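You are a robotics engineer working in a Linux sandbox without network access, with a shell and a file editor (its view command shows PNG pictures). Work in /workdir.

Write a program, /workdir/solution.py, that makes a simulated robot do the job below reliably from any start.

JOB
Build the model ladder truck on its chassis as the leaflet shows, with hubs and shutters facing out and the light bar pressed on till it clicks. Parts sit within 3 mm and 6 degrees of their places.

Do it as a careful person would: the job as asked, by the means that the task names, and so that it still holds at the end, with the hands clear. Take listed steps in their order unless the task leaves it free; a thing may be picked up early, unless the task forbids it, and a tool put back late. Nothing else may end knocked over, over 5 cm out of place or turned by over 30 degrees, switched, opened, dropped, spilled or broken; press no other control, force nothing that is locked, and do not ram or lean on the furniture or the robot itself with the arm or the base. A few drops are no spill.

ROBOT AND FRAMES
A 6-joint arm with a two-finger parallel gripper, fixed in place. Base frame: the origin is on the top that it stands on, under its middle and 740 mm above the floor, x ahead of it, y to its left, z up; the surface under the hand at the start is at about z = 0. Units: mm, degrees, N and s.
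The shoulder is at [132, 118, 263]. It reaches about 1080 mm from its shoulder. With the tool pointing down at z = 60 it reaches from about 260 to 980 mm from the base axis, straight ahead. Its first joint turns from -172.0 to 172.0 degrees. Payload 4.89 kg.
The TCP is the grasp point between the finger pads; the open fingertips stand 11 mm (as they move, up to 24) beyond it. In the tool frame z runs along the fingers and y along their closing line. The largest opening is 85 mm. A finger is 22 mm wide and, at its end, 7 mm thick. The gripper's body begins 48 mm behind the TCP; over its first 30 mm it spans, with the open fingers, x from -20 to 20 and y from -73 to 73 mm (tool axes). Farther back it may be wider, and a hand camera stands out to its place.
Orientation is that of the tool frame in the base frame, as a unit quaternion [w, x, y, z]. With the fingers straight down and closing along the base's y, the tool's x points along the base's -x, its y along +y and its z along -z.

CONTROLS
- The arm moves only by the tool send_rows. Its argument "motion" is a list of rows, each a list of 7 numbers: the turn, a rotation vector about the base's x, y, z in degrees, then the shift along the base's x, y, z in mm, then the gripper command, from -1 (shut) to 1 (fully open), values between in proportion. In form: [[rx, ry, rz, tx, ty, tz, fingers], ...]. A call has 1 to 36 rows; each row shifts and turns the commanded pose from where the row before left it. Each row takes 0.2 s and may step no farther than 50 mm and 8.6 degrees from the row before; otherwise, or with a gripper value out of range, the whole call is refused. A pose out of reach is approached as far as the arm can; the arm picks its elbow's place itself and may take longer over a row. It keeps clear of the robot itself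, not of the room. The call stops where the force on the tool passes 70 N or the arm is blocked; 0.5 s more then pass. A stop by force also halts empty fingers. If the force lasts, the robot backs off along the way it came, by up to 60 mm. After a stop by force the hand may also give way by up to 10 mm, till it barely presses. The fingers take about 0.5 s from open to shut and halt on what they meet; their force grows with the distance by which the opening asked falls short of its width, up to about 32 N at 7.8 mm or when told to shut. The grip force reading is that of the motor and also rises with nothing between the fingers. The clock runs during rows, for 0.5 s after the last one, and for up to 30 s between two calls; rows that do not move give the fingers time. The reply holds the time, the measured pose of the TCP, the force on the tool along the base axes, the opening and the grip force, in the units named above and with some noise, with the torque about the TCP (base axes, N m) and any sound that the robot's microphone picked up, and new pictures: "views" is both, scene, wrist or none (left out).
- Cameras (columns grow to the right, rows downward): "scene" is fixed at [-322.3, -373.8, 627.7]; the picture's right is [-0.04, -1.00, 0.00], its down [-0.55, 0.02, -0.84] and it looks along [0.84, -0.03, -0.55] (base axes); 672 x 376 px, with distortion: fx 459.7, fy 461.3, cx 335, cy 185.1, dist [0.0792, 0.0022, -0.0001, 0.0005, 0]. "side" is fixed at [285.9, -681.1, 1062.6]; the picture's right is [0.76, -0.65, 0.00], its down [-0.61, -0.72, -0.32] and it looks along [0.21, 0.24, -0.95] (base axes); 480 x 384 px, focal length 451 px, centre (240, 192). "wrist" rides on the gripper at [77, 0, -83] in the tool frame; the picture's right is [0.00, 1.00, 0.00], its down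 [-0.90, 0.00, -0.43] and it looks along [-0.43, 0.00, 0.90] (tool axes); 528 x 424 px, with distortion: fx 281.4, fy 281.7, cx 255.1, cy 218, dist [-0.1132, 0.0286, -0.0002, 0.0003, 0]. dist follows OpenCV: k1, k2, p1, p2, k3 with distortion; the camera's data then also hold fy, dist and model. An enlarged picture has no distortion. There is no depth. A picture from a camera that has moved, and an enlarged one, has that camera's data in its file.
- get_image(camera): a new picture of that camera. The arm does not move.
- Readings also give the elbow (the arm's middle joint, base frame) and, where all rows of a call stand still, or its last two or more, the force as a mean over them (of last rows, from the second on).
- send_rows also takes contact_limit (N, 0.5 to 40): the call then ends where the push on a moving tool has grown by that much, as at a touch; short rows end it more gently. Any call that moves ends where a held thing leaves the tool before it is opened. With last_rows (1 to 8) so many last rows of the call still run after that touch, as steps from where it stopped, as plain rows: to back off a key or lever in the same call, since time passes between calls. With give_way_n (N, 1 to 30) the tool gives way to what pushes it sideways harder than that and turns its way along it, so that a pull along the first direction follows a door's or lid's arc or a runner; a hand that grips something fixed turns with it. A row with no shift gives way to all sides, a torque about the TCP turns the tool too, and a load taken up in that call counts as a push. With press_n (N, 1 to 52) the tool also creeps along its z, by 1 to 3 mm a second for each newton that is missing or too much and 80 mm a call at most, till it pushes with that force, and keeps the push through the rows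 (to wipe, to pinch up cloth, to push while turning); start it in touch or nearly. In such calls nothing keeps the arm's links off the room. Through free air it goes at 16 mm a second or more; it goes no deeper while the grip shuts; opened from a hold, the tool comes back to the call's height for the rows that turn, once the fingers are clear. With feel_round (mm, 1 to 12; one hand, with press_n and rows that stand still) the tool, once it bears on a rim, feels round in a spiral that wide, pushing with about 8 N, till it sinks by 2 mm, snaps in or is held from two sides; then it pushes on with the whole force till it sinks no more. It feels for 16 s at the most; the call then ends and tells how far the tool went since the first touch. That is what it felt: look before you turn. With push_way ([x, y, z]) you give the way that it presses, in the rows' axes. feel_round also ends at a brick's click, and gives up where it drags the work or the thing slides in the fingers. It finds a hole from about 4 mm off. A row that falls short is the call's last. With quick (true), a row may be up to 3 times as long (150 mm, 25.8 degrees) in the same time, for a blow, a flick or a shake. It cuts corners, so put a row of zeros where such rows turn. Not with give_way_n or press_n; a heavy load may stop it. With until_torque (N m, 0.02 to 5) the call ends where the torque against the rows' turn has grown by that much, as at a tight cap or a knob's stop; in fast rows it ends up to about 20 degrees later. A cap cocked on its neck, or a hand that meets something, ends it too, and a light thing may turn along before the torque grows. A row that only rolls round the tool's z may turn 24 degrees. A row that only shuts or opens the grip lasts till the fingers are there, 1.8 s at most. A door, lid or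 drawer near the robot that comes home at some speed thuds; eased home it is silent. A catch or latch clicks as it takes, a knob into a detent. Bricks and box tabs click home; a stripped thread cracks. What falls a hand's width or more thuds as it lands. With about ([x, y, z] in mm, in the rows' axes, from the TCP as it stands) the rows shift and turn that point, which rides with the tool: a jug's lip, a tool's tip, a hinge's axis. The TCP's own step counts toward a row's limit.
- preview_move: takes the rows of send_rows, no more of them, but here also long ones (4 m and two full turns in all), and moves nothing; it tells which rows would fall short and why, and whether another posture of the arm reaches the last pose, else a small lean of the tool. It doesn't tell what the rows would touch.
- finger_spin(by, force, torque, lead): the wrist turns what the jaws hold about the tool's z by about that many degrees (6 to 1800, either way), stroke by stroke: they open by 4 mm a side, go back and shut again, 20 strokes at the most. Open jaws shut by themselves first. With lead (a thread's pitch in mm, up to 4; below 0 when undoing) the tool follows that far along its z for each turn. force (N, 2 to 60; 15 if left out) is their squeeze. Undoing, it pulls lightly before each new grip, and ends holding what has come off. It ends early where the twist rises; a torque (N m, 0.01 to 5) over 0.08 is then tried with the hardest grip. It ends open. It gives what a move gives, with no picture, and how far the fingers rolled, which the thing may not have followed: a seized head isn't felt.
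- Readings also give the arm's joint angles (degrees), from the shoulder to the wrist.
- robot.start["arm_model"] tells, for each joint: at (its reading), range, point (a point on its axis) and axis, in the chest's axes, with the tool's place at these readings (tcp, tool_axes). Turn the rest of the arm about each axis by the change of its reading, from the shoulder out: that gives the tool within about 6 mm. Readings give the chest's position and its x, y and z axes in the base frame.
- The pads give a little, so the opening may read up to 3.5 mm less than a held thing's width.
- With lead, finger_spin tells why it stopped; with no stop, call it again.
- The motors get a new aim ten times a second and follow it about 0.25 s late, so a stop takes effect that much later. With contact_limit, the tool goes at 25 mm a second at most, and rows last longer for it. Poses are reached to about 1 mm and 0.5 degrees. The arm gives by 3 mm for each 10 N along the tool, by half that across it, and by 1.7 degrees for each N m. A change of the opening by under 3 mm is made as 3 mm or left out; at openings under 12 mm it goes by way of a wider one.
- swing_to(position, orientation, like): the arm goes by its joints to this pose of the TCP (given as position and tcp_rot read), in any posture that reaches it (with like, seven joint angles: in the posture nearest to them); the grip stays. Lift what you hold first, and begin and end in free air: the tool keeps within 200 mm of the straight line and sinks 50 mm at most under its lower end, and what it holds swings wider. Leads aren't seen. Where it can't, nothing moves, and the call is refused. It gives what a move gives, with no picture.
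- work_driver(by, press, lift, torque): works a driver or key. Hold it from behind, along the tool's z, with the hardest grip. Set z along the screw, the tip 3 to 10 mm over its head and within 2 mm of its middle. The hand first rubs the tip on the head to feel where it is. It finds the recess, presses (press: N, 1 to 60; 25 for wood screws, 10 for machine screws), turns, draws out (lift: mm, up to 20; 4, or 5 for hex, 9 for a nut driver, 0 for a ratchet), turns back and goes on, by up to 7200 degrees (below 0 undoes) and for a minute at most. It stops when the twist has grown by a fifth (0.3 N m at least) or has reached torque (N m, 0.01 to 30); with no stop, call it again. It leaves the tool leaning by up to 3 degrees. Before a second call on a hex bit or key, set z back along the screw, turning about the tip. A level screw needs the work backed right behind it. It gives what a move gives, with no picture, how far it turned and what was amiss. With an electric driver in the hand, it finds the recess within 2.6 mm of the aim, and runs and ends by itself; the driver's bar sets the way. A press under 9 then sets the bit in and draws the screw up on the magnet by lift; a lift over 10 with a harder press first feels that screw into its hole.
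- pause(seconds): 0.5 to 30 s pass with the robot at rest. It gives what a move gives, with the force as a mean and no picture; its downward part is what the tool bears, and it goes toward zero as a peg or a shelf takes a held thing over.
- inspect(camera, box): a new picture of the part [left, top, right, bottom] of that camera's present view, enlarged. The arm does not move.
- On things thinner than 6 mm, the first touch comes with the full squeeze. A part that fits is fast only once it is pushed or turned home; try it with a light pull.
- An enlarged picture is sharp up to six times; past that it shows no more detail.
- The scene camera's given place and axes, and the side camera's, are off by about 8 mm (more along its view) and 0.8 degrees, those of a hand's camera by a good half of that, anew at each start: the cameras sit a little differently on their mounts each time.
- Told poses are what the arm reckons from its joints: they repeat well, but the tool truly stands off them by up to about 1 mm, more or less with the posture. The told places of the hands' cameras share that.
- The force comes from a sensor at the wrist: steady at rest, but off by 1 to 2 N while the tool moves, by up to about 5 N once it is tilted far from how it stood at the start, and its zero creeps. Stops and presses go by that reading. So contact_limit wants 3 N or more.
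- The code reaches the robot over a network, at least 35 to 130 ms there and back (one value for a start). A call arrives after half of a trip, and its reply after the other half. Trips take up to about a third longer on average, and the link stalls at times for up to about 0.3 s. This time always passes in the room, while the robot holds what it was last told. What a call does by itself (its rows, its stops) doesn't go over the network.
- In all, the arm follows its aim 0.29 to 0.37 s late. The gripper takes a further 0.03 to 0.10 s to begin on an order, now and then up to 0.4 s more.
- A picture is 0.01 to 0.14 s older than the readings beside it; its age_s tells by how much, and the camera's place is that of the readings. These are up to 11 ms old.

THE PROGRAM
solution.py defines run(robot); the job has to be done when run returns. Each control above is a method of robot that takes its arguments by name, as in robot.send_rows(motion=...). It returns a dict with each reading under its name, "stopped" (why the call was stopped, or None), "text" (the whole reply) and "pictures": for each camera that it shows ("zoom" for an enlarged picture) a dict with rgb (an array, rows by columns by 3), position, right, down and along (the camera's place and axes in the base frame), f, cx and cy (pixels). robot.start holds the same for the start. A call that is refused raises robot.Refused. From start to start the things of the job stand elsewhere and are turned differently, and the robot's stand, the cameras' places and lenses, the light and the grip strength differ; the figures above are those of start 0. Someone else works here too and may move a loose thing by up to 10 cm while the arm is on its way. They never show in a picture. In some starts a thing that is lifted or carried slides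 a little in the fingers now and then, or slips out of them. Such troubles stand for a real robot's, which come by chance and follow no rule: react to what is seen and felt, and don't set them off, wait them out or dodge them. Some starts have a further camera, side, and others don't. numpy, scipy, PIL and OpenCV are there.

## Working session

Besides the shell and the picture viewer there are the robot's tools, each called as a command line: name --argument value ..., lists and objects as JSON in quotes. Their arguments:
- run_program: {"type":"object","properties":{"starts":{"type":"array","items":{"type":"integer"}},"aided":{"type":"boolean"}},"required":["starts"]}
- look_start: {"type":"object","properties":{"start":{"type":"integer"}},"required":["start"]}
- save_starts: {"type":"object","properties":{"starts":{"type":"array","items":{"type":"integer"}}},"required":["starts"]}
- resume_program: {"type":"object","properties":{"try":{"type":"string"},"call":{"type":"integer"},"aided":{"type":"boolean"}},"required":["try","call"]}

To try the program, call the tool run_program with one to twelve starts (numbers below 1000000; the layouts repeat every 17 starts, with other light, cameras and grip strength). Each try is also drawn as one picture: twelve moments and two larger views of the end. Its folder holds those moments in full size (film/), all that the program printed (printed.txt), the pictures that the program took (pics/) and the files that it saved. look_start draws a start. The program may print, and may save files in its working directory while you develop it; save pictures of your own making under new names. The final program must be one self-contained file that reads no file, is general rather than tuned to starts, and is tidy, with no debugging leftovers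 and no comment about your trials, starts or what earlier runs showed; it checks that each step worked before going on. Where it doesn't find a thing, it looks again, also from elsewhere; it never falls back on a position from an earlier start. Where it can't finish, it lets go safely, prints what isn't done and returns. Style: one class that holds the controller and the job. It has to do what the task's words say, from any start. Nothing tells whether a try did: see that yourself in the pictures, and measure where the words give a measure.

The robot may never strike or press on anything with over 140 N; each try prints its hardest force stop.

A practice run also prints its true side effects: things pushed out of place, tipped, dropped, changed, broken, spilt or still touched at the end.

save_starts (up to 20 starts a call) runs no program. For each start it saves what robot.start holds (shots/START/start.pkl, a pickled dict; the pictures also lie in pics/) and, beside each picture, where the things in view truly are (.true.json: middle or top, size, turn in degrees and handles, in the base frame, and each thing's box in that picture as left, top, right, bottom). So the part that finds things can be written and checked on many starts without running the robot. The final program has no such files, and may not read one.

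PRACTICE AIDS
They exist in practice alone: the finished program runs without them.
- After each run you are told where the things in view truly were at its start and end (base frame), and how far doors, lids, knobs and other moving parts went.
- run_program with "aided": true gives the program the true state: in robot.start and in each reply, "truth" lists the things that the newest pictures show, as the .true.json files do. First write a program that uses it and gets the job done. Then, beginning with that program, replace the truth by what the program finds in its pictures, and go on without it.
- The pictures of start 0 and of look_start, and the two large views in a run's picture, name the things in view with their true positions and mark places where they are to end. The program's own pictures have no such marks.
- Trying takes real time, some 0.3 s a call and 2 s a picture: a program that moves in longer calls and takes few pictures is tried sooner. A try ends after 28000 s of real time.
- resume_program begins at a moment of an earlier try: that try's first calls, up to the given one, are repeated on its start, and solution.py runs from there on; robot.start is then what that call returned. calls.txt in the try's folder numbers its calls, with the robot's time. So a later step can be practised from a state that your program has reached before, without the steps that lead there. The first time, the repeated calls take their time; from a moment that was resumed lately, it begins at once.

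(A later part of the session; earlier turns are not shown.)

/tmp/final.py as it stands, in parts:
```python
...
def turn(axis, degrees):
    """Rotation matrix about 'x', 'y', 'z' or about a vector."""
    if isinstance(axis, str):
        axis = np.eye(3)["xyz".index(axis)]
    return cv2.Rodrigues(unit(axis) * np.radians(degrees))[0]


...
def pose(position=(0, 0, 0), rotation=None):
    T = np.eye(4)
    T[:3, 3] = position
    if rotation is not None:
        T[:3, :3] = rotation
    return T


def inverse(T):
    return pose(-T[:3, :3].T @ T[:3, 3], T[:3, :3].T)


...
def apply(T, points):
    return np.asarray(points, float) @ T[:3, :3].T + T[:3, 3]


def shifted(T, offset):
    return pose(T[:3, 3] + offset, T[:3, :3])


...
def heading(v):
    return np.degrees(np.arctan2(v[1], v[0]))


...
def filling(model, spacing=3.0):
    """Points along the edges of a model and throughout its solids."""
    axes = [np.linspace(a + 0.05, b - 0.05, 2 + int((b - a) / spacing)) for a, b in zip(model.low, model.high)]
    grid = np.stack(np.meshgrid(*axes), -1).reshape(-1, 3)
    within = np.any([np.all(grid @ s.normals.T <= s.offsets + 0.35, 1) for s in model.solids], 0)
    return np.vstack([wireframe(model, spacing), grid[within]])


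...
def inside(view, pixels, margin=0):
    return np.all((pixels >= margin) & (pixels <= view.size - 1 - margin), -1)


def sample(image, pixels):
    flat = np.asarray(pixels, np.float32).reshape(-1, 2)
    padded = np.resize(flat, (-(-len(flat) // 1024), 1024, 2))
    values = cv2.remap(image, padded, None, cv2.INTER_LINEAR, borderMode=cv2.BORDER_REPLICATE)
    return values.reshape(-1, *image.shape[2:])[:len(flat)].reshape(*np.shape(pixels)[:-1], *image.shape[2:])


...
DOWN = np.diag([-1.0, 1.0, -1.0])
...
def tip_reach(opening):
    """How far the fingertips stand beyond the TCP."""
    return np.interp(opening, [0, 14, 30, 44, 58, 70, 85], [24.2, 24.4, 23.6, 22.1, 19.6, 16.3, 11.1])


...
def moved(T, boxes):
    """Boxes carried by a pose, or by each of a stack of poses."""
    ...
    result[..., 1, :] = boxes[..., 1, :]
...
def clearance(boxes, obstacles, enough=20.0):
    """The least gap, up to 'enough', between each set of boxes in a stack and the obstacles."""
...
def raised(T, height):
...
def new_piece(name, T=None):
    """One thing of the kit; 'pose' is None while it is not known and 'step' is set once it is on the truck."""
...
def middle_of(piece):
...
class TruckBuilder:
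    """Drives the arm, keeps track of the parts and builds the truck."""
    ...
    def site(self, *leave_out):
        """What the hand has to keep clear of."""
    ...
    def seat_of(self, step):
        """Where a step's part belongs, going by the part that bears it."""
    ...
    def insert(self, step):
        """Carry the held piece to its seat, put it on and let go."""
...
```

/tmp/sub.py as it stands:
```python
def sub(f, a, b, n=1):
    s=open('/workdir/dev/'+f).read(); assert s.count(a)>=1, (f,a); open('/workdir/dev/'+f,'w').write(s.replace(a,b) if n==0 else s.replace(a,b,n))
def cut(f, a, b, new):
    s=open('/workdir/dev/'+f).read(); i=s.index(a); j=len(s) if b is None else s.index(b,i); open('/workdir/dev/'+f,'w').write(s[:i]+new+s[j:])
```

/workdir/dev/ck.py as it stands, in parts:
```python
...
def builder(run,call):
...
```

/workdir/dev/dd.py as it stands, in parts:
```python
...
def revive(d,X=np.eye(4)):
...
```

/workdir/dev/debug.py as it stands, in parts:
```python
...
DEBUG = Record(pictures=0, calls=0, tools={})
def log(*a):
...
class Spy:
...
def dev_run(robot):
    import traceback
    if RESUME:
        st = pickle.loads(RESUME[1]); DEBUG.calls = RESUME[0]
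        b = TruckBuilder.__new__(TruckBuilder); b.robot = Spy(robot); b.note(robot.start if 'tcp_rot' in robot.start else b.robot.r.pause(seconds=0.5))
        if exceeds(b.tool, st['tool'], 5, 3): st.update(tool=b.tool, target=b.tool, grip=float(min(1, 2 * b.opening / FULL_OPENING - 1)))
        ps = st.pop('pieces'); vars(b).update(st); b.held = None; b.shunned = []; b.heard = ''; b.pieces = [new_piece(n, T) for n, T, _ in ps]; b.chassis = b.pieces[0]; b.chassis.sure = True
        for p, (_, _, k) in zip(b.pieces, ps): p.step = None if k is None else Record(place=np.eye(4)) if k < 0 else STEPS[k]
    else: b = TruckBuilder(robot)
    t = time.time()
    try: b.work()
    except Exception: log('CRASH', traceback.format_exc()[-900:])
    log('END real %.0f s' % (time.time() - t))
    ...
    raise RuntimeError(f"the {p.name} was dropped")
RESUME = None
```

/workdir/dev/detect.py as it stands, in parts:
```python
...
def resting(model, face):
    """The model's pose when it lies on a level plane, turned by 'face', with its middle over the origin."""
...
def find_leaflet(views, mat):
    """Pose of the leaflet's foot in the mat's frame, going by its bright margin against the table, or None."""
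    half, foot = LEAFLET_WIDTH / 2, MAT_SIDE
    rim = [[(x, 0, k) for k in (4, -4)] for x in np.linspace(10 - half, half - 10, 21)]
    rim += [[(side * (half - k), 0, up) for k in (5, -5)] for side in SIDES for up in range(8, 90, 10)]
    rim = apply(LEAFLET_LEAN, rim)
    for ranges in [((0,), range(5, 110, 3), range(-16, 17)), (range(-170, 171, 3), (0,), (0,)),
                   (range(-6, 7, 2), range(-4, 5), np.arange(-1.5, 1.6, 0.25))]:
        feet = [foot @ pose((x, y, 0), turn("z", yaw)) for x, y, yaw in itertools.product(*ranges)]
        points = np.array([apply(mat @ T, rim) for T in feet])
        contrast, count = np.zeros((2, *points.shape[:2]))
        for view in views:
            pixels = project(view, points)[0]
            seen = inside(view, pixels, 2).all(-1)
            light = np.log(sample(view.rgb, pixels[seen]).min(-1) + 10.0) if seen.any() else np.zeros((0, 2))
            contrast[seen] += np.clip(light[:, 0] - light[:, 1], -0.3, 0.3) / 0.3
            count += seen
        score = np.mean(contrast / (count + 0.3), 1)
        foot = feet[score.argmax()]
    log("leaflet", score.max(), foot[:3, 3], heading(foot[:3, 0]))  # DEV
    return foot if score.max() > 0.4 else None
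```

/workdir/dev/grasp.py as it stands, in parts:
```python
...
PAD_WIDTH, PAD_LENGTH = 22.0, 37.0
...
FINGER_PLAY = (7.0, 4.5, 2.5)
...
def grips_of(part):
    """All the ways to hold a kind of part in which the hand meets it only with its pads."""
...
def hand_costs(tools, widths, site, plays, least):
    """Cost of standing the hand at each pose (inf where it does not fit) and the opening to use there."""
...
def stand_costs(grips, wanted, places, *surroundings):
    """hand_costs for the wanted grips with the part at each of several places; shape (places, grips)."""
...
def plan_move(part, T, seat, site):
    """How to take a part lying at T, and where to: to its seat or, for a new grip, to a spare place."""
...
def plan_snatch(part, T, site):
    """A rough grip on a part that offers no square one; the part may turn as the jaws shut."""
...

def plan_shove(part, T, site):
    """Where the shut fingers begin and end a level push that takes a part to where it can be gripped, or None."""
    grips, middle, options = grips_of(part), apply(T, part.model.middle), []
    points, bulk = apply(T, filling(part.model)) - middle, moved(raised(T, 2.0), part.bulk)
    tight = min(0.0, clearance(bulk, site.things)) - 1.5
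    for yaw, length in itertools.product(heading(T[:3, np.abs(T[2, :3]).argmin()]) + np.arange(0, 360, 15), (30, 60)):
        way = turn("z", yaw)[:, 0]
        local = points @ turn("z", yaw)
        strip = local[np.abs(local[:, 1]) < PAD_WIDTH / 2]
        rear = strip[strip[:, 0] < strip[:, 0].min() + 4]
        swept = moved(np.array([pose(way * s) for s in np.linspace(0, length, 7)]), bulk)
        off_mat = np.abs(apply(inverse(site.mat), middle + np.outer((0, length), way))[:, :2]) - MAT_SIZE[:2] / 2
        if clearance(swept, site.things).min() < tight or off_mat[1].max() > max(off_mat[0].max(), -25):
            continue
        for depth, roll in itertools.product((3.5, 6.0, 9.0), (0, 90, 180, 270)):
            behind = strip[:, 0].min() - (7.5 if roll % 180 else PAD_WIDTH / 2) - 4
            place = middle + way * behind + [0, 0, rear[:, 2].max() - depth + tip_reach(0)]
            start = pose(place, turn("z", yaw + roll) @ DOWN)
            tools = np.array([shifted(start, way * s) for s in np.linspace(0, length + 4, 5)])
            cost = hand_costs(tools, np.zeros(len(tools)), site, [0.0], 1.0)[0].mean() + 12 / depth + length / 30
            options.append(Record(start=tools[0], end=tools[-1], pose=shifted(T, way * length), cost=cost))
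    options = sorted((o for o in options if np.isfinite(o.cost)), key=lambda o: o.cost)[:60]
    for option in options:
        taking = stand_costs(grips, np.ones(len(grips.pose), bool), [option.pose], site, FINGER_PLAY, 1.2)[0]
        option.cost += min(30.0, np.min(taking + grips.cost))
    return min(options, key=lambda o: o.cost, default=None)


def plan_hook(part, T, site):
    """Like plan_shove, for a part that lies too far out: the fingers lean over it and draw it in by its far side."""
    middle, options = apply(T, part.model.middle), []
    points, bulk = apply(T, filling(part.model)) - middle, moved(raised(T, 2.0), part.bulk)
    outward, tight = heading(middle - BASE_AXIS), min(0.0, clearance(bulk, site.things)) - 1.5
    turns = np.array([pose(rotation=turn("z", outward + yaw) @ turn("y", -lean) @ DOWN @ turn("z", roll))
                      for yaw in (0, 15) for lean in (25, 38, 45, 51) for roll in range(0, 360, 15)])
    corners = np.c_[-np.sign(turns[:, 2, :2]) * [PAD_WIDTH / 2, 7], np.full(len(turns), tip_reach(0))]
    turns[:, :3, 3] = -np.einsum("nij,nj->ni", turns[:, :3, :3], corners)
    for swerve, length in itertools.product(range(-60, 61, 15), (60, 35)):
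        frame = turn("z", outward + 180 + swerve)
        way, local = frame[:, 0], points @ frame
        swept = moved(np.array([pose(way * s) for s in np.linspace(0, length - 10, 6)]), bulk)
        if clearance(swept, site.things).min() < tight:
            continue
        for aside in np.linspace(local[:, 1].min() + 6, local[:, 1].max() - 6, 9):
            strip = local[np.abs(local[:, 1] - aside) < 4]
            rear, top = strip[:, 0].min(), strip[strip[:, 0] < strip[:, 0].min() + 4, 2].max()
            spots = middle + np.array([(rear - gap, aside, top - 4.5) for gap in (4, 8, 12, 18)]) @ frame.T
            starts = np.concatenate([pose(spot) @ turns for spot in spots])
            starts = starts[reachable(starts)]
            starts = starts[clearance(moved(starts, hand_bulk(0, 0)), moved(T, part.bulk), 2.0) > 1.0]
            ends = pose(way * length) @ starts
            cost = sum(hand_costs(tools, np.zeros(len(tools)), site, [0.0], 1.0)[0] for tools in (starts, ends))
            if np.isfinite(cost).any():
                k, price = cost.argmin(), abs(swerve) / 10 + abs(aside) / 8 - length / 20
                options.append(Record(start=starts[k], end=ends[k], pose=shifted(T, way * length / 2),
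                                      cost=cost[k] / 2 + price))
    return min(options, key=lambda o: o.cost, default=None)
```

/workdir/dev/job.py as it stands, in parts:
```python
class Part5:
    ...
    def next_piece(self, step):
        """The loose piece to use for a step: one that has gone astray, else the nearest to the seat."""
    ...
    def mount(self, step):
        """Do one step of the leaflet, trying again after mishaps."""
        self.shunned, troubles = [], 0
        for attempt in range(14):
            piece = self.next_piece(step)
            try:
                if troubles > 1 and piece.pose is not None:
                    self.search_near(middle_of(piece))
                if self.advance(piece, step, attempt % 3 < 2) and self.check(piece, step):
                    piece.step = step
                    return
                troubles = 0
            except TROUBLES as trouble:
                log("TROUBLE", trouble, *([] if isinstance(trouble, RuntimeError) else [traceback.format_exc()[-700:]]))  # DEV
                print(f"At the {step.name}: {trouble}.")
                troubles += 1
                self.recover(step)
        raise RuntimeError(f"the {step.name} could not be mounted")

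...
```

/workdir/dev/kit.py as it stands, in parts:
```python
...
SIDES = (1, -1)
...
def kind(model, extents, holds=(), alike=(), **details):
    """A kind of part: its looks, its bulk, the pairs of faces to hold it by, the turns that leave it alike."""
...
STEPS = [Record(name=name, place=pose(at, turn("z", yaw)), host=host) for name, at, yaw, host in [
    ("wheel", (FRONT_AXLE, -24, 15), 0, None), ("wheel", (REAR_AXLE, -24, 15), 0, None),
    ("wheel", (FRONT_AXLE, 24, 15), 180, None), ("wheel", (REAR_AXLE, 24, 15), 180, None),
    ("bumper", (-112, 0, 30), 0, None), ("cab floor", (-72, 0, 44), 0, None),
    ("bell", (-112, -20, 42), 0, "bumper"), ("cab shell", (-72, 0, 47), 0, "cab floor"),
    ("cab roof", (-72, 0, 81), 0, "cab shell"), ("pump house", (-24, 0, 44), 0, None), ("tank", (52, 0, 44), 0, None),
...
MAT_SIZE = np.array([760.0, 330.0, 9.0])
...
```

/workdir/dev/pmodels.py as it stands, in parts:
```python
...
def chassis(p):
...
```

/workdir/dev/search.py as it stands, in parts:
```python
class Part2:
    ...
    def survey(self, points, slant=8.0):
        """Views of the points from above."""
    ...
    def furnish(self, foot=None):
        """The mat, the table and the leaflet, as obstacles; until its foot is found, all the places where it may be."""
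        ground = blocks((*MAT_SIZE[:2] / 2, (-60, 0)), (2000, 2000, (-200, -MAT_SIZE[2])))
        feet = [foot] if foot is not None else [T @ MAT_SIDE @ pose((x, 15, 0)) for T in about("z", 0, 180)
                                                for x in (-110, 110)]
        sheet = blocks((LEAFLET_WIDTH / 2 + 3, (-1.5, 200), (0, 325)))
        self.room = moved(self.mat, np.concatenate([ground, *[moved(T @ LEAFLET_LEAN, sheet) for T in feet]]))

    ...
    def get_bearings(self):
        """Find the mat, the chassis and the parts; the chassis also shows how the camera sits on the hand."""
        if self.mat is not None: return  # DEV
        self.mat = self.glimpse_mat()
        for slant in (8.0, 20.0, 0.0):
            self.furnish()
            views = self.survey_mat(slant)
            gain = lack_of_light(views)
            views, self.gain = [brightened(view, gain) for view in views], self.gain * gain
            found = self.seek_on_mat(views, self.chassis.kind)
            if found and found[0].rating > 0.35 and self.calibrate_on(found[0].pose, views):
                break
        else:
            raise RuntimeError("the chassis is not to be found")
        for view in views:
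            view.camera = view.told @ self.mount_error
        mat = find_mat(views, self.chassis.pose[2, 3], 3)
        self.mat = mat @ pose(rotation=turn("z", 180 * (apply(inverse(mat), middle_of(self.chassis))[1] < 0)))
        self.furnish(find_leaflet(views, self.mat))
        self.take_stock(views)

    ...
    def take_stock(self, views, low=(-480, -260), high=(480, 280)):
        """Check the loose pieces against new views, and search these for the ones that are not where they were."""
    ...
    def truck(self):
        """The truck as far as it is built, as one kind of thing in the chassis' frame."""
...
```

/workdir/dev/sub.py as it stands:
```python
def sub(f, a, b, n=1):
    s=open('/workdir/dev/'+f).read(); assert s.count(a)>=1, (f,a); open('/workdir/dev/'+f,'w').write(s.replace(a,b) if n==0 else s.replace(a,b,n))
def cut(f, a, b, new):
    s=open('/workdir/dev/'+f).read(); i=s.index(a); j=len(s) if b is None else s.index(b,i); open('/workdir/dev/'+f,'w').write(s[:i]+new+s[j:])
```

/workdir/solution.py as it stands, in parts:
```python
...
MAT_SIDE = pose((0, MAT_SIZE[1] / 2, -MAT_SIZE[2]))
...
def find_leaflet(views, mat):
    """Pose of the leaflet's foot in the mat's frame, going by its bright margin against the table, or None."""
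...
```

View /tmp/m.png

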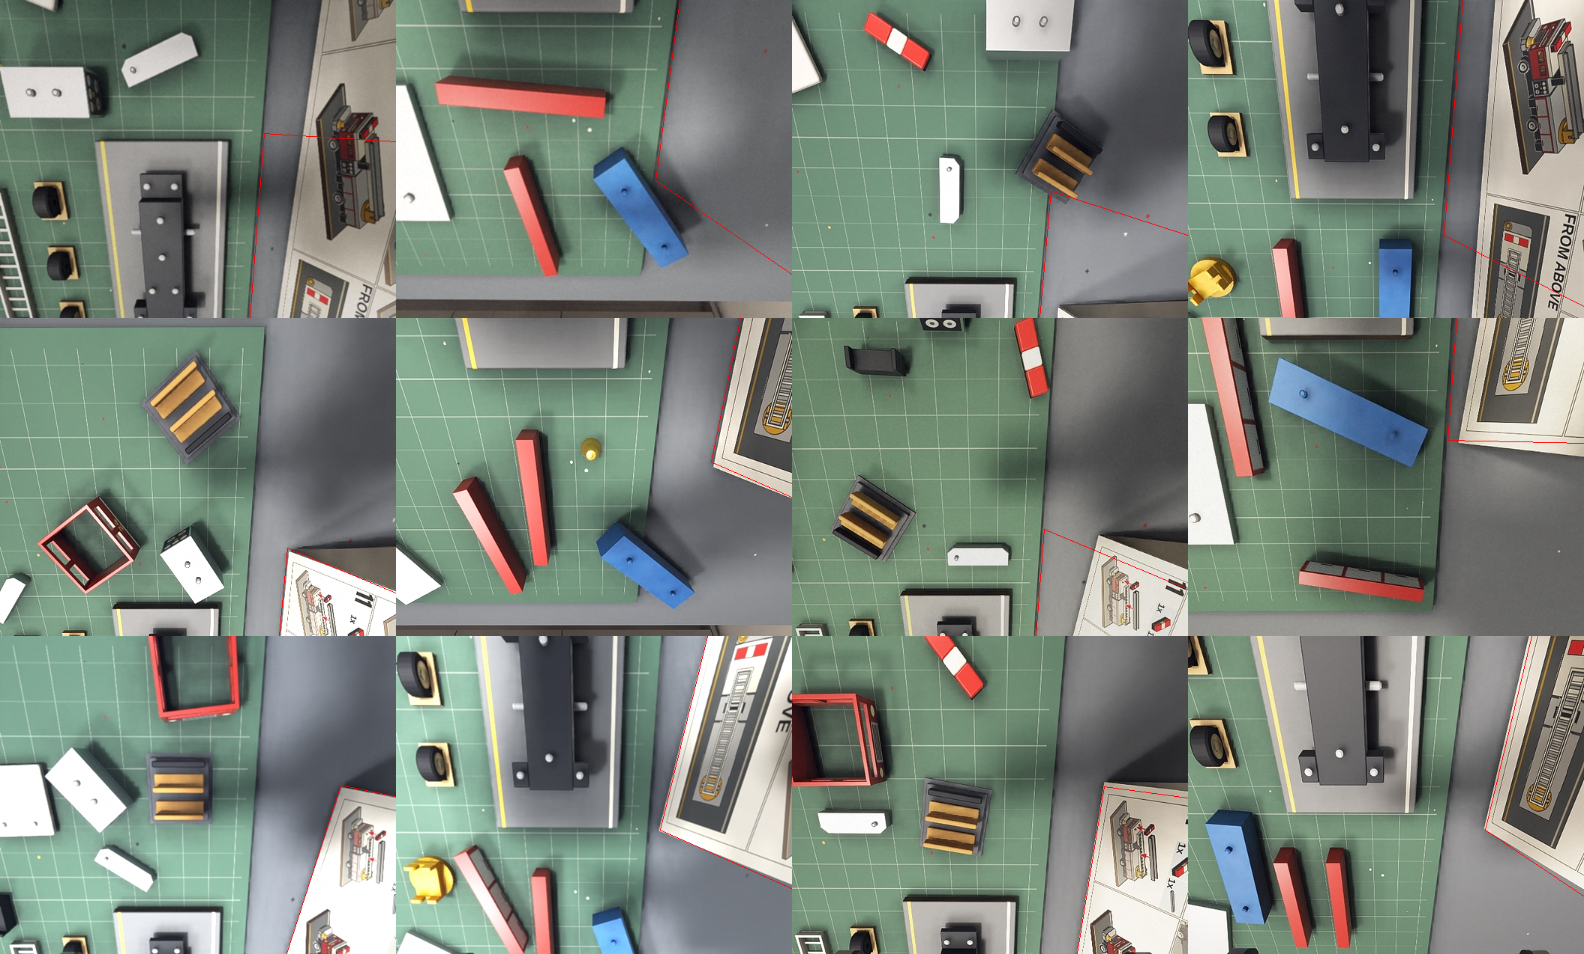

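```bash
cd /workdir && python - <<'E'
import sys; sys.path.insert(0,'dev')
from sub import *
sub('detect.py','((0,), range(5, 110, 3), range(-16, 17))','((-80, 0, 80), range(18, 110, 3), range(-16, 17))')
sub('detect.py','range(-170, 171, 3)','range(-120, 121, 3)')
sub('detect.py','-0.3, 0.3) / 0.3','-0.5, 0.5) / 0.5')
sub('detect.py','score.max() > 0.4','score.max() > 0.55')
sub('detect.py','''            seen = inside(view, pixels, 2).all(-1)
            light = np.log(sample(view.rgb, pixels[seen]).min(-1) + 10.0) if seen.any() else np.zeros((0, 2))
            contrast[seen] += np.clip(light[:, 0] - light[:, 1], -0.5, 0.5) / 0.5
            count += seen
''','''            seen = inside(view, pixels, 2).all(-1)
            if seen.any():
                light = np.log(sample(view.rgb, pixels[seen]).min(-1) + 10.0)
                contrast[seen] += np.clip(2 * (light[:, 0] - light[:, 1]), -1, 1)
                count += seen
''')
E
python dev/build.py && python dev/t_leaf2.py 2>&1 | grep -v Warn
```

```text
  cv2.polylines(ims[-1],[np.round(P).astype(np.int32)],False,(0,0,255),1)
leaflet 0.8389474868836542 [-86.  204.1  -9. ] -1.0
leaflet 0.10874705677096137 [ 62.42 175.18  -9.  ] 16.499999999999996
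3401 1.8382551670074463
leaflet 0.8547210063327021 [104.86 200.5   -9.  ] 2.7500000000000004
leaflet 0.07958330044491069 [ 68.02 223.21  -9.  ] -0.5000000000000001
3403 1.7254037857055664
leaflet 0.8659887718217549 [  7.08 212.45  -9.  ] 2.0
leaflet 0.13628733530102602 [-84.4  188.18  -9.  ] -15.5
3405 1.5498573780059814
leaflet 0.8668663811838371 [  6.41 202.74  -9.  ] -6.000000000000001
leaflet 0.10643612218253343 [-42. 220.  -9.] 0.5
3408 1.5484373569488525
leaflet 0.8005683411277581 [-56.14 213.23  -9.  ] -9.25
leaflet 0.08374015751099416 [-106.73  168.31   -9.  ] 13.999999999999998
3409 1.7145977020263672
leaflet 0.7856859145673231 [-36.96 209.65  -9.  ] -0.7499999999999999
leaflet 0.11124310394077412 [ 79.72 195.96  -9.  ] 16.249999999999996
3410 1.512923240661621
```

View /tmp/m.png

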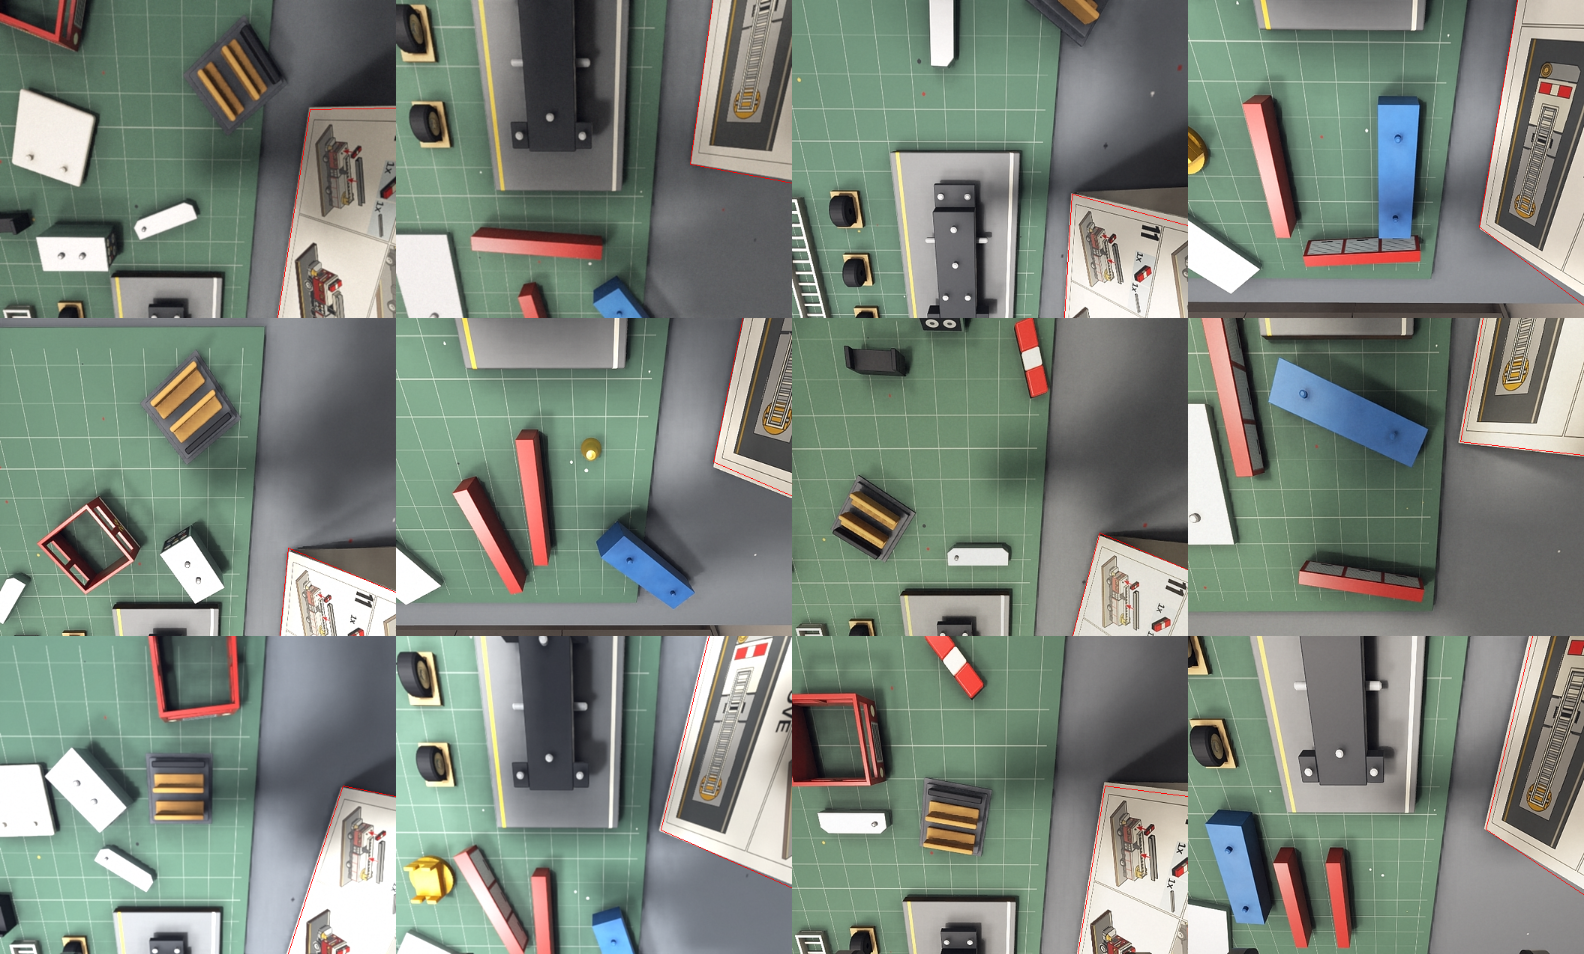

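```bash
cd /workdir && python - <<'E'
import sys; sys.path.insert(0,'dev')
from sub import *
sub('detect.py','score.max() > 0.55','score.max() > 0.45')
sub('search.py','(-1.5, 200)','(-2.5, 200)')
cut('grasp.py','def plan_shove(part, T, site):','def plan_hook','''def shoves(part, T, site):
    """Level pushes with the shut fingers for which there is room, each with a cost and the pose that it aims at."""
    middle, obstacles = apply(T, part.model.middle), np.concatenate([site.ground, site.things])
    points, bulk = apply(T, filling(part.model)) - middle, moved(raised(T, 2.0), part.bulk)
    tight = min(0.0, clearance(bulk, obstacles)) - 1.5
    own, spot = heading(T[:3, np.abs(T[2, :3]).argmin()]), apply(inverse(site.mat), middle)[:2]
    # A part is kept on the mat or, if it lies beside the leaflet already, on the table there.
    low, high = np.minimum(25 - MAT_SIZE[:2] / 2, spot - 3), np.maximum(MAT_SIZE[:2] / 2 - 25, spot + 3)
    high[1] += 70 * (spot[1] > MAT_SIZE[1] / 2)
    for yaw in np.r_[own + np.arange(0, 360, 15), heading(site.mat[:3, 0]) + np.array([0, 180])]:
        way, local = turn("z", yaw)[:, 0], points @ turn("z", yaw)
        strip = local[np.abs(local[:, 1]) < PAD_WIDTH / 2]
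        rear, starts = strip[strip[:, 0] < strip[:, 0].min() + 4], []
        depths, rolls = np.array(list(itertools.product((3.5, 6.0, 9.0), (0, 90, 180, 270)))).T
        for depth, roll in zip(depths, rolls):
            behind = strip[:, 0].min() - (7.5 if roll % 180 else PAD_WIDTH / 2) - 4
            place = middle + way * behind + [0, 0, rear[:, 2].max() - depth + tip_reach(0)]
            starts.append(pose(place, turn("z", yaw + roll) @ DOWN))
        for length in (30, 60, 90, 130, 180, 240, 300):
            track = np.array([pose(way * s) for s in np.linspace(0, length, 3 + length // 15)])
            goal = apply(inverse(site.mat), middle + way * length)[:2]
            if np.any((goal < low) | (goal > high)) or clearance(moved(track, bulk), obstacles).min() < tight:
                break
            tools = (track[:, None] @ starts).reshape(-1, 4, 4)
            cost = hand_costs(tools, np.zeros(len(tools)), site, [0.0], 1.0)[0].reshape(len(track), -1).mean(0)
            k, stroke = np.argmin(cost + 12 / depths), min(length, 90)
            if np.isfinite(cost[k]):
                yield Record(start=starts[k], end=shifted(starts[k], way * (stroke + 4)), pose=shifted(T, way * stroke),
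                             aim=track[-1] @ T, cost=cost[k] + 12 / depths[k] + length / 30)


def plan_shove(part, T, site):
    """Where the shut fingers begin and end a push that takes a part towards a place where it can be gripped."""
    grips, best = grips_of(part), None
    for option in sorted(shoves(part, T, site), key=lambda o: o.cost):
        if best is None or option.cost < best.cost:
            taking = stand_costs(grips, np.ones(len(grips.pose), bool), [option.aim], site, FINGER_PLAY, 1.2)[0]
            option.cost += min(40.0, np.min(taking + grips.cost))
            best = option if best is None or option.cost < best.cost else best
    return best


''')
sub('job.py','for attempt in range(14):','for attempt in range(20):')
E
python dev/build.py; cat dev/t_far.py; cat > dev/t_gut.py <<'E'
import sys,os; sys.path.insert(0,'/workdir/dev')
from ck import *
os.chdir('/tmp')
def scene(name,foot,at,R,nsteps,run='036_start3400'):
    calls=sorted(int(f.split('/')[-1][:-4]) for f in glob.glob('/workdir/runs/%s/ck/*.pkl'%run))
    b=builder(run,calls[nsteps]); b.furnish(pose((foot[0],foot[1],-9),turn('z',foot[2])))
    p=b.next_piece(STEPS[nsteps]); assert p.name==name,p.name
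    p.pose=b.mat@pose((*at,-9))@resting(p.kind.model,R); return b,p,STEPS[nsteps]
def play(b,p,step):
    out=[]
    for k in range(6):
        t=time.time(); site=b.site(p); m=plan_move(p.kind,p.pose,b.seat_of(step),site) or plan_snatch(p.kind,p.pose,site)
        if m: out.append('TAKE %s c%.0f (%.0fs)'%('square' if m.square else 'snatch',m.cost,time.time()-t)); break
        s=plan_shove(p.kind,p.pose,site) or plan_hook(p.kind,p.pose,site)
        if s is None: out.append('STUCK'); break
        p.pose=s.pose; out.append('->%s c%.0f (%.0fs)'%(np.round(apply(inverse(b.mat),middle_of(p))[:2]),s.cost,time.time()-t))
    print(p.name,' '.join(out),flush=True)
if __name__=='__main__':
  for foot in [(-86,204,-1),(105,200,2.7),(6,203,-6)]:
    print('leaflet',foot)
    for x in (156,40):
        play(*scene('locker',foot,(x,180),turn('x',90),11))
    play(*scene('upper ladder',foot,(0,176),np.eye(3),18))
    play(*scene('light bar',foot,(-90,175),np.eye(3),17))
    play(*scene('wheel',foot,(-70,181),turn('x',90),2))
E
python dev/t_gut.py
```

```text
"""plan all steps of all layouts offline; list what is not plain"""
import sys,time; sys.path.insert(0,'/workdir/dev')
from ck import *
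def one(L):
    name,mat,C,things=L; b=TruckBuilder.__new__(TruckBuilder); b.mat=mat; b.furnish([1]); b.held=None; b.refused=[]; b.shunned=[]
    b.chassis=new_piece('chassis',C); b.chassis.step=Record(place=np.eye(4)); b.pieces=[b.chassis]; lines=[]
    for n,T in things:
        if n=='cradled wheel': b.pieces+=[new_piece('wheel',T),new_piece('cradle',T)]
        elif n!='chassis': b.pieces.append(new_piece(n,T))
    for step in STEPS:
        p=b.next_piece(step); seat=b.seat_of(step); txt=''; odd=False
        if ONLY and step.name not in ONLY: p.pose=seat; p.step=step; continue
        for hop in range(4):
            t0=time.time(); site=b.site(p); c=middle_of(p)
            m=plan_move(p.kind,p.pose,seat,site) or plan_snatch(p.kind,p.pose,site)
            txt+=' r%.0f a%.0f'%(np.hypot(*c[:2]),(heading(p.pose[:3,0])-heading(c)+90)%180-90)
            if m is None: txt+=' NONE'; odd=True; break
            tip=m.grip[:3,3]+m.grip[:3,2]*tip_reach(m.width); lean=np.degrees(np.arccos(-m.tool[2,2].clip(-1,1)))
            sk=apart(m.tool,p.pose@m.grip)[1]
            txt+=' [w%.0f+%.0f tip %s lean %.0f%s c%.1f]'%(m.width,m.opening-m.width,np.round(tip),lean,'' if m.square else ' SNATCH %.0f tilt %.0f dir %s %.0fs'%(sk,np.degrees(np.arcsin(m.tool[2,1])),np.round(m.grip[:3,1],2),time.time()-t0),m.cost)
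            odd|=not m.square or hop>0
            if not m.square or m.spare is None: break
            p.pose=settled(p.kind,m.spare,mat[2,3])
        p.pose=seat; p.step=step
        if odd: lines.append(f'{name} {step.name}{txt}')
    return lines
ONLY=sys.argv[1:]
if __name__=='__main__':
    from multiprocessing import Pool
    for l in Pool(2).map(one,pickle.load(open('/workdir/dev/layouts.pkl','rb'))):
        if l: print('\n'.join(l))
leaflet (-86, 204, -1)
locker TAKE square c37 (16s)
locker ->[130. 180.] c9 (7s) TAKE square c38 (15s)
upper ladder STUCK
light bar TAKE square c5 (1s)
wheel TAKE square c21 (3s)
leaflet (105, 200, 2.7)
locker ->[126. 180.] c43 (5s) ->[ 96. 180.] c43 (6s) ->[ 66. 180.] c43 (7s) ->[ 36. 180.] c43 (6s) ->[  6. 180.] c44 (6s) ->[-24. 180.] c45 (6s)
locker ->[ 10. 180.] c44 (6s) ->[-20. 180.] c45 (5s) ->[-37. 178.] c2 (14s) ->[-55. 177.] c2 (16s) ->[-85. 177.] c45 (7s) TAKE snatch c14 (13s)
upper ladder STUCK
light bar ->[-107.  173.] c2 (13s) ->[-137.  177.] c2 (17s) TAKE square c3 (1s)
wheel TAKE square c23 (4s)
leaflet (6, 203, -6)
locker ->[126. 180.] c1 (16s) ->[ 96. 179.] c1 (17s) ->[ 79. 178.] c2 (16s) ->[ 49. 177.] c0 (13s) ->[ 79. 177.] c43 (6s) ->[ 49. 176.] c0 (14s)
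locker ->[ 23. 179.] c2 (13s) ->[ -7. 177.] c1 (15s) ->[-97. 177.] c12 (9s) TAKE snatch c13 (7s)
upper ladder ->[-14. 166.] c9 (15s) ->[-43. 157.] c3 (15s) ->[-14. 149.] c45 (8s) STUCK
light bar TAKE square c4 (0s)
wheel TAKE square c21 (3s)
```

```bash
cd /workdir && python - <<'E'
import sys; sys.path.insert(0,'dev')
from sub import *
cut('grasp.py','def shoves(part, T, site):','def plan_shove','''def pushers(yaw):
    """Turns of the shut hand for a push along a heading, placed with their tips' foremost and lowest reach at 0."""
    turns = np.array([pose(rotation=turn("x", tilt) @ turn("y", lean) @ turn("z", roll) @ DOWN) for roll in range(0, 360, 45)
                      for tilt, lean in [(0, 0), (10, 0), (-10, 0), (20, 0), (-20, 0), (0, -25)]])
    tips = np.array([(x * PAD_WIDTH / 2, y * 7.5, tip_reach(0)) for x in SIDES for y in SIDES])
    tips = turns[:, :3, :3] @ tips.T
    turns[:, :3, 3] = -np.c_[tips[:, 0].max(1), tips[:, 1].mean(1), tips[:, 2].min(1)]
    return pose(rotation=turn("z", yaw)) @ turns


def shoves(part, T, site):
    """Level pushes with the shut fingers for which there is room, each with a cost and the pose that it aims at."""
    middle, obstacles = apply(T, part.model.middle), np.concatenate([site.ground, site.things])
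    points, bulk = apply(T, filling(part.model)) - middle, moved(raised(T, 2.0), part.bulk)
    tight = min(0.0, clearance(bulk, obstacles)) - 1.5
    own, spot = heading(T[:3, np.abs(T[2, :3]).argmin()]), apply(inverse(site.mat), middle)[:2]
    # A part is kept on the mat or, if it lies beside the leaflet already, on the table there.
    low, high = np.minimum(25 - MAT_SIZE[:2] / 2, spot - 3), np.maximum(MAT_SIZE[:2] / 2 - 25, spot + 3)
    high[1] += 70 * (spot[1] > MAT_SIZE[1] / 2)
    for yaw in np.r_[own + np.arange(0, 360, 15), heading(site.mat[:3, 0]) + np.array([0, 180])]:
        way, local = turn("z", yaw)[:, 0], points @ turn("z", yaw)
        strip = local[np.abs(local[:, 1]) < PAD_WIDTH / 2]
        rear, turns, push = strip[strip[:, 0] < strip[:, 0].min() + 4], pushers(yaw), None
        behind, depths = middle + way * (strip[:, 0].min() - 4), (3.5, 6.0, 9.0)
        starts = np.concatenate([raised(pose(behind) @ turns, rear[:, 2].max() - depth) for depth in depths])
        price = np.repeat(12 / np.array(depths), len(turns)) + 2 * np.abs(np.prod(starts[:, :3, :2].T.swapaxes(0, 2).swapaxes(1,2) @ way, 1))
        done = 0
        for length in (30, 60, 90, 130, 180, 240, 300):
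            track = np.array([pose(way * s) for s in np.linspace(done, length, 5)])
            goal, done = apply(inverse(site.mat), middle + way * length)[:2], length
            if np.any((goal < low) | (goal > high)) or clearance(moved(track, bulk), obstacles).min() < tight:
                break
            tools = (track[:, None] @ starts).reshape(-1, 4, 4)
            cost = hand_costs(tools, np.zeros(len(tools)), site, [0.0], 1.0)[0].reshape(len(track), -1).mean(0)
            starts, price, cost = (column[np.isfinite(cost)] for column in (starts, price, cost))
            if len(starts) and length <= 90:
                k = np.argmin(cost + price)
                push = Record(start=starts[k], end=shifted(starts[k], way * (length + 4)), pose=track[-1] @ T,
                              cost=cost[k] + price[k])
            if push is None:
                break
            yield Record(**{**vars(push), "aim": track[-1] @ T, "cost": push.cost + length / 30 + 8 * (not len(starts))})


''')
sub('grasp.py','''        price = np.repeat(12 / np.array(depths), len(turns)) + 2 * np.abs(np.prod(starts[:, :3, :2].T.swapaxes(0, 2).swapaxes(1,2) @ way, 1))
        done = 0
''','''        cornered = np.abs((starts[:, :3, 0] @ way) * (starts[:, :3, 1] @ way))
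        price, done = np.repeat(12 / np.array(depths), len(turns)) + 4 * cornered, 0
''')
E
python dev/build.py; timeout 560 python dev/t_gut.py
```

```text
leaflet (-86, 204, -1)
locker TAKE square c37 (15s)
locker ->[130. 180.] c9 (7s) TAKE square c38 (14s)
upper ladder ->[ 30. 176.] c24 (8s) ->[  0. 176.] c29 (6s) ->[ 30. 176.] c24 (7s) ->[  0. 176.] c29 (6s) ->[ 30. 176.] c24 (7s) ->[  0. 176.] c29 (6s)
light bar TAKE square c5 (1s)
wheel TAKE square c21 (3s)
leaflet (105, 200, 2.7)
locker ->[246. 180.] c18 (6s) ->[336. 180.] c15 (5s) TAKE square c46 (14s)
locker ->[ 10. 180.] c43 (6s) ->[-20. 180.] c43 (6s) ->[-50. 180.] c17 (7s) ->[-20. 180.] c46 (7s) ->[-50. 180.] c17 (7s) ->[-20. 180.] c46 (7s)
upper ladder STUCK
light bar ->[-107.  173.] c2 (11s) ->[-86. 152.] c46 (4s) ->[-116.  149.] c4 (11s) ->[-133.  148.] c4 (11s) ->[-118.  122.] c48 (3s) STUCK
wheel TAKE square c23 (3s)
leaflet (6, 203, -6)
locker ->[186. 180.] c16 (6s) ->[216. 180.] c13 (5s) TAKE square c39 (14s)
locker ->[-50. 180.] c21 (6s) ->[-140.  180.] c12 (6s) TAKE snatch c12 (5s)
upper ladder ->[-29. 184.] c45 (6s) ->[  1. 184.] c44 (5s) STUCK
light bar TAKE square c4 (0s)
wheel TAKE square c21 (3s)
```

```bash
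cd /workdir && python - <<'E'
import sys; sys.path.insert(0,'dev')
from sub import *
sub('grasp.py','''    turns = np.array([pose(rotation=turn("x", tilt) @ turn("y", lean) @ turn("z", roll) @ DOWN) for roll in range(0, 360, 45)
                      for tilt, lean in [(0, 0), (10, 0), (-10, 0), (20, 0), (-20, 0), (0, -25)]])
    tips = np.array([(x * PAD_WIDTH / 2, y * 7.5, tip_reach(0)) for x in SIDES for y in SIDES])
    tips = turns[:, :3, :3] @ tips.T
''','''    leans = [turn("x", tilt) for tilt in (0, 10, -10, 20, -20)] + [turn("y", -25)]
    turns = np.array([pose(rotation=lean @ turn("z", roll) @ DOWN) for lean in leans for roll in range(0, 360, 45)])
    tips = turns[:, :3, :3] @ np.array([(x * PAD_WIDTH / 2, y * 7.5, tip_reach(0)) for x in SIDES for y in SIDES]).T
''')
sub('grasp.py','''            yield Record(**{**vars(push), "aim": track[-1] @ T, "cost": push.cost + length / 30 + 8 * (not len(starts))})
''','''            detour = length / 30 + 8 * (not len(starts))
            yield Record(start=push.start, end=push.end, pose=push.pose, aim=track[-1] @ T, cost=push.cost + detour)
''')
sub('t_far.py','b.furnish([1])','b.furnish(None if os.environ.get("WORST") else pose((0,195,-9))); b.room=b.room[:4]')
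sub('t_far.py','import sys,time','import sys,time,os')
sub('debug.py','''    else: b = TruckBuilder(robot)
''','''    elif REVIVE: b = revive(robot, *REVIVE)
    else: b = TruckBuilder(robot)
''')
sub('debug.py','RESUME = None','''def revive(robot, x, y, yaw, n):
    """go on from a truck that is built up to step n"""
    start = dict(robot.pause(seconds=0.5)); start['pictures'] = robot.get_image(camera='wrist')['pictures']
    shim = Spy(robot); shim.start = start; b = TruckBuilder(shim); b.robot = Spy(robot); DEBUG.calls = 100
    C = b.chassis.pose = pose((x, y, 9), turn('z', yaw)); mat = C @ pose((0, -82, 0))
    for p, s in zip(b.pieces[1:], STEPS[:n]): p.step, p.pose = s, C @ s.place
    kind, pieces, b.chassis.kind = b.chassis.kind, b.pieces, b.truck(); b.pieces = [b.chassis]; kept = []
    b.take_stock = kept.append; b.glimpse_mat = lambda: mat; b.get_bearings(); del b.take_stock
    b.chassis.kind, b.pieces, C = kind, pieces, b.chassis.pose
    for p, s in zip(b.pieces[1:], STEPS[:n]): p.pose = C @ s.place
    b.pieces += [new_piece('cradle', C @ pose((u, -103, 0))) for u in (-94, -32, 30, 92)]
    b.take_stock(kept[0]); return b
REVIVE = None
RESUME = None''')
E
cat dev/build.py; python dev/build.py; WORST=1 timeout 560 python dev/t_far.py | cut -c1-220
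```

```text
"""build.py [final] [module...] -> solution.py"""
import sys,re
args=sys.argv[1:]; final=args[:1]==['final']; args=args[final:]
mods=args or 'geom kit arm fit detect grasp motion search handle mount job'.split()+([] if final else ['debug'])
out=[]
for k,f in enumerate(mods):
    s=open('/workdir/dev/'+f+'.py').read()
    if k: s=re.sub(r'\Afrom \w+ import \*\n+','',s)
    cont=s.startswith('class Part')
    if cont: s=s.split('\n',1)[1]
    if final: s=''.join(l for l in s.splitlines(True) if '# DEV' not in l)
    out.append(('' if not k else '\n' if cont else '\n\n')+s.strip('\n')+'\n')
import os,glob
if os.environ.get('CK'):
    r,c=os.environ['CK'].split(':'); out.append('RESUME = (%s, %r)\n'%(c,open(glob.glob('/workdir/runs/%s*/ck/%s.pkl'%(r,c))[0],'rb').read()))
if os.environ.get('DROP'): out.append('DROP = %s\n'%os.environ['DROP'])
open('/workdir/solution.py','w').write(''.join(out))
compile(''.join(out),'solution.py','exec')
0 locker r927 a-9 [w13+14 tip [0. 0. 3.] lean 0 c8.5] r474 a-8 [w13+14 tip [-0.  0. 24.] lean 0 c4.4]
2 tank r1064 a79 [w30+22 tip [-1.  0. 15.] lean 25 SNATCH 23 tilt -20 dir [-0. -1. -0.] 4s c8.9]
2 locker r970 a-6 [w13+14 tip [-6.  0.  3.] lean 0 c8.7] r520 a-1 [w13+14 tip [-0.  0. 24.] lean 0 c4.4]
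3 cab floor r502 a-54 NONE
3 locker r1055 a88 [w13+23 tip [-0. -0. 13.] lean 25 SNATCH 22 tilt -20 dir [-0. -1. -0.] 3s c7.3]
4 locker r972 a-16 [w13+19 tip [ 0. -0. 12.] lean 10 SNATCH 10 tilt 10 dir [-0.  1.  0.] 4s c5.0]
5 locker r969 a-6 [w13+14 tip [-6.  0.  3.] lean 0 c8.7] r520 a-1 [w13+14 tip [-0.  0. 24.] lean 0 c4.4]
5 locker r1004 a12 [w13+14 tip [2. 0. 5.] lean 10 c9.0] r520 a-1 [w13+14 tip [-0.  0. 24.] lean 0 c4.4]
6 bumper r542 a14 [w18+14 tip [ 0. 14.  2.] lean 41 c28.3] r550 a74 [w18+14 tip [  0. -10.   9.] lean 50 c14.9] r565 a17 [w58+14 tip [3. 0. 2.] lean 0 c1.7]
6 tank r1097 a-71 NONE
6 locker r1101 a-5 [w13+14 tip [-40.   0.   8.] lean 20 c11.8] r569 a-1 [w13+14 tip [-0.  0. 24.] lean 0 c4.4]
7 locker r1025 a-8 [w13+14 tip [-13.   0.  14.] lean 10 c9.5] r573 a-6 [w13+14 tip [-0.  0. 24.] lean 0 c4.4]
7 locker r1097 a90 [w13+29 tip [-3. -0. 19.] lean 41 SNATCH 40 tilt 30 dir [ 0. -1. -0.] 2s c11.9]
7 deck r1000 a87 [w58+26 tip [-2.  0.  3.] lean 30 SNATCH 23 tilt 0 dir [ 0. -1.  0.] 3s c12.7]
10 locker r1027 a-8 [w13+14 tip [-19.   0.   5.] lean 10 c9.7] r574 a-6 [w13+14 tip [-0.  0. 24.] lean 0 c4.4]
10 locker r1021 a-5 [w13+14 tip [-12.   0.   5.] lean 10 c9.4] r574 a-6 [w13+14 tip [-0.  0. 24.] lean 0 c4.4]
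11 cab floor r570 a-43 NONE
11 tank r1091 a68 [w30+24 tip [-0.  0. 17.] lean 36 SNATCH 25 tilt 20 dir [-0.  1. -0.] 2s c10.4]
11 locker r1025 a-8 [w13+14 tip [-13.   0.  14.] lean 10 c9.5] r571 a-2 [w13+14 tip [-0.  0. 24.] lean 0 c4.4]
11 locker r989 a-84 [w13+25 tip [ 2. -0.  6.] lean 15 SNATCH 21 tilt 0 dir [-0. -1. -0.] 3s c3.9]
11 deck r1059 a-70 [w58+27 tip [15. -0.  5.] lean 40 SNATCH 27 tilt 0 dir [-0.  1. -0.] 2s c18.9]
12 locker r976 a-9 [w13+14 tip [-9.  0.  3.] lean 0 c8.8] r523 a-7 [w13+14 tip [-0.  0. 24.] lean 0 c4.4]
12 locker r1078 a87 [w13+19 tip [-0. -0. 19.] lean 30 SNATCH 30 tilt 30 dir [-0. -1.  0.] 3s c9.1]
12 ladder rest r540 a73 NONE
```

```bash
cd /workdir && python - <<'E'
import sys; sys.path.insert(0,'dev')
from sub import *
sub('search.py','''        self.furnish(find_leaflet(views, self.mat))
''','''        foot = find_leaflet(views, self.mat)
        if foot is None:
            beside = apply(self.mat @ MAT_SIDE, [(x, 40, 0) for x in range(-300, 301, 100)])
            foot = find_leaflet(self.survey(beside, 20.0), self.mat)
        self.furnish(foot)
''')
sub('build.py',"if os.environ.get('DROP')","if os.environ.get('REVIVE'): out.append('REVIVE = (%s)\\n'%os.environ['REVIVE'])\nif os.environ.get('DROP')")
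E
python dev/lint.py; REVIVE=590,-358,-45,11 python dev/build.py; tail -2 solution.py
```

```text
2439 lines; unused ['__init__']
classes ['TruckBuilder']
undefined set()
fields never read set()
RESUME = None
REVIVE = (590,-358,-45,11)
```

resume_program --try "037_start3401" --call 623 --aided false

```text
start 3401: the program ran to its end; ended at 1728 s after 579 calls; force stops 0; side effects: none; picture: runs/038_start3401/film.png
truly, at the start (base frame, mm): model truck chassis middle [590.0, -358.0, 34.0], turned -45.0 degrees; model wheel middle [450.0, -364.0, 23.0], turned -45.0 degrees; model wheel middle [494.0, -408.0, 23.0], turned -45.0 degrees; model wheel middle [538.0, -452.0, 23.0], turned -45.0 degrees; model wheel middle [582.0, -496.0, 23.0], turned -45.0 degrees; silver bumper middle [447.0, -215.0, 18.0], turned -23.0 degrees; cab floor middle [409.0, -93.0, 24.0], turned -95.0 degrees; red cab shell middle [271.0, -155.0, 28.0], turned -153.0 degrees; white cab roof middle [336.0, -231.0, 18.0], turned 115.0 degrees; silver pump house middle [409.0, -287.0, 30.0], turned -45.0 degrees; blue water tank middle [848.0, -508.0, 26.0], turned -9.0 degrees; red side locker middle [784.0, -586.0, 23.0], turned -33.0 degrees; red side locker middle [712.0, -508.0, 23.0], turned 41.0 degrees; silver top deck middle [667.0, -627.0, 17.0], turned -45.0 degrees; yellow ladder pivot middle [559.0, -623.0, 24.0], turned -4.0 degrees; black ladder rest middle [346.0, -321.0, 22.0], turned -42.0 degrees
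truly, at the end (base frame, mm): model truck chassis middle [590.0, -358.0, 34.0], turned -45.0 degrees; model wheel middle [522.0, -324.0, 37.0], turned -45.0 degrees; model wheel middle [556.0, -291.0, 37.0], turned 135.0 degrees; model wheel middle [609.0, -413.0, 37.0], turned 135.0 degrees; model wheel middle [644.0, -378.0, 37.0], turned -45.0 degrees; silver bumper middle [511.0, -279.0, 48.0], turned -45.0 degrees; cab floor middle [539.0, -307.0, 68.0], turned -45.0 degrees; red cab shell middle [539.0, -307.0, 75.0], turned -45.0 degrees; white cab roof middle [539.0, -307.0, 99.0], turned -45.0 degrees; silver pump house middle [572.0, -341.0, 74.0], turned 135.0 degrees; blue water tank middle [627.0, -395.0, 70.0], turned -45.0 degrees; red side locker middle [642.0, -379.0, 67.0], turned 135.0 degrees; red side locker middle [611.0, -410.0, 67.0], turned -45.0 degrees; silver top deck middle [626.0, -395.0, 89.0], turned -45.0 degrees; yellow ladder pivot middle [649.0, -417.0, 105.0], turned -45.0 degrees; black ladder rest middle [572.0, -341.0, 102.0], turned -45.0 degrees
At the locker: the fingers did not get the locker.
The truck is built.
```

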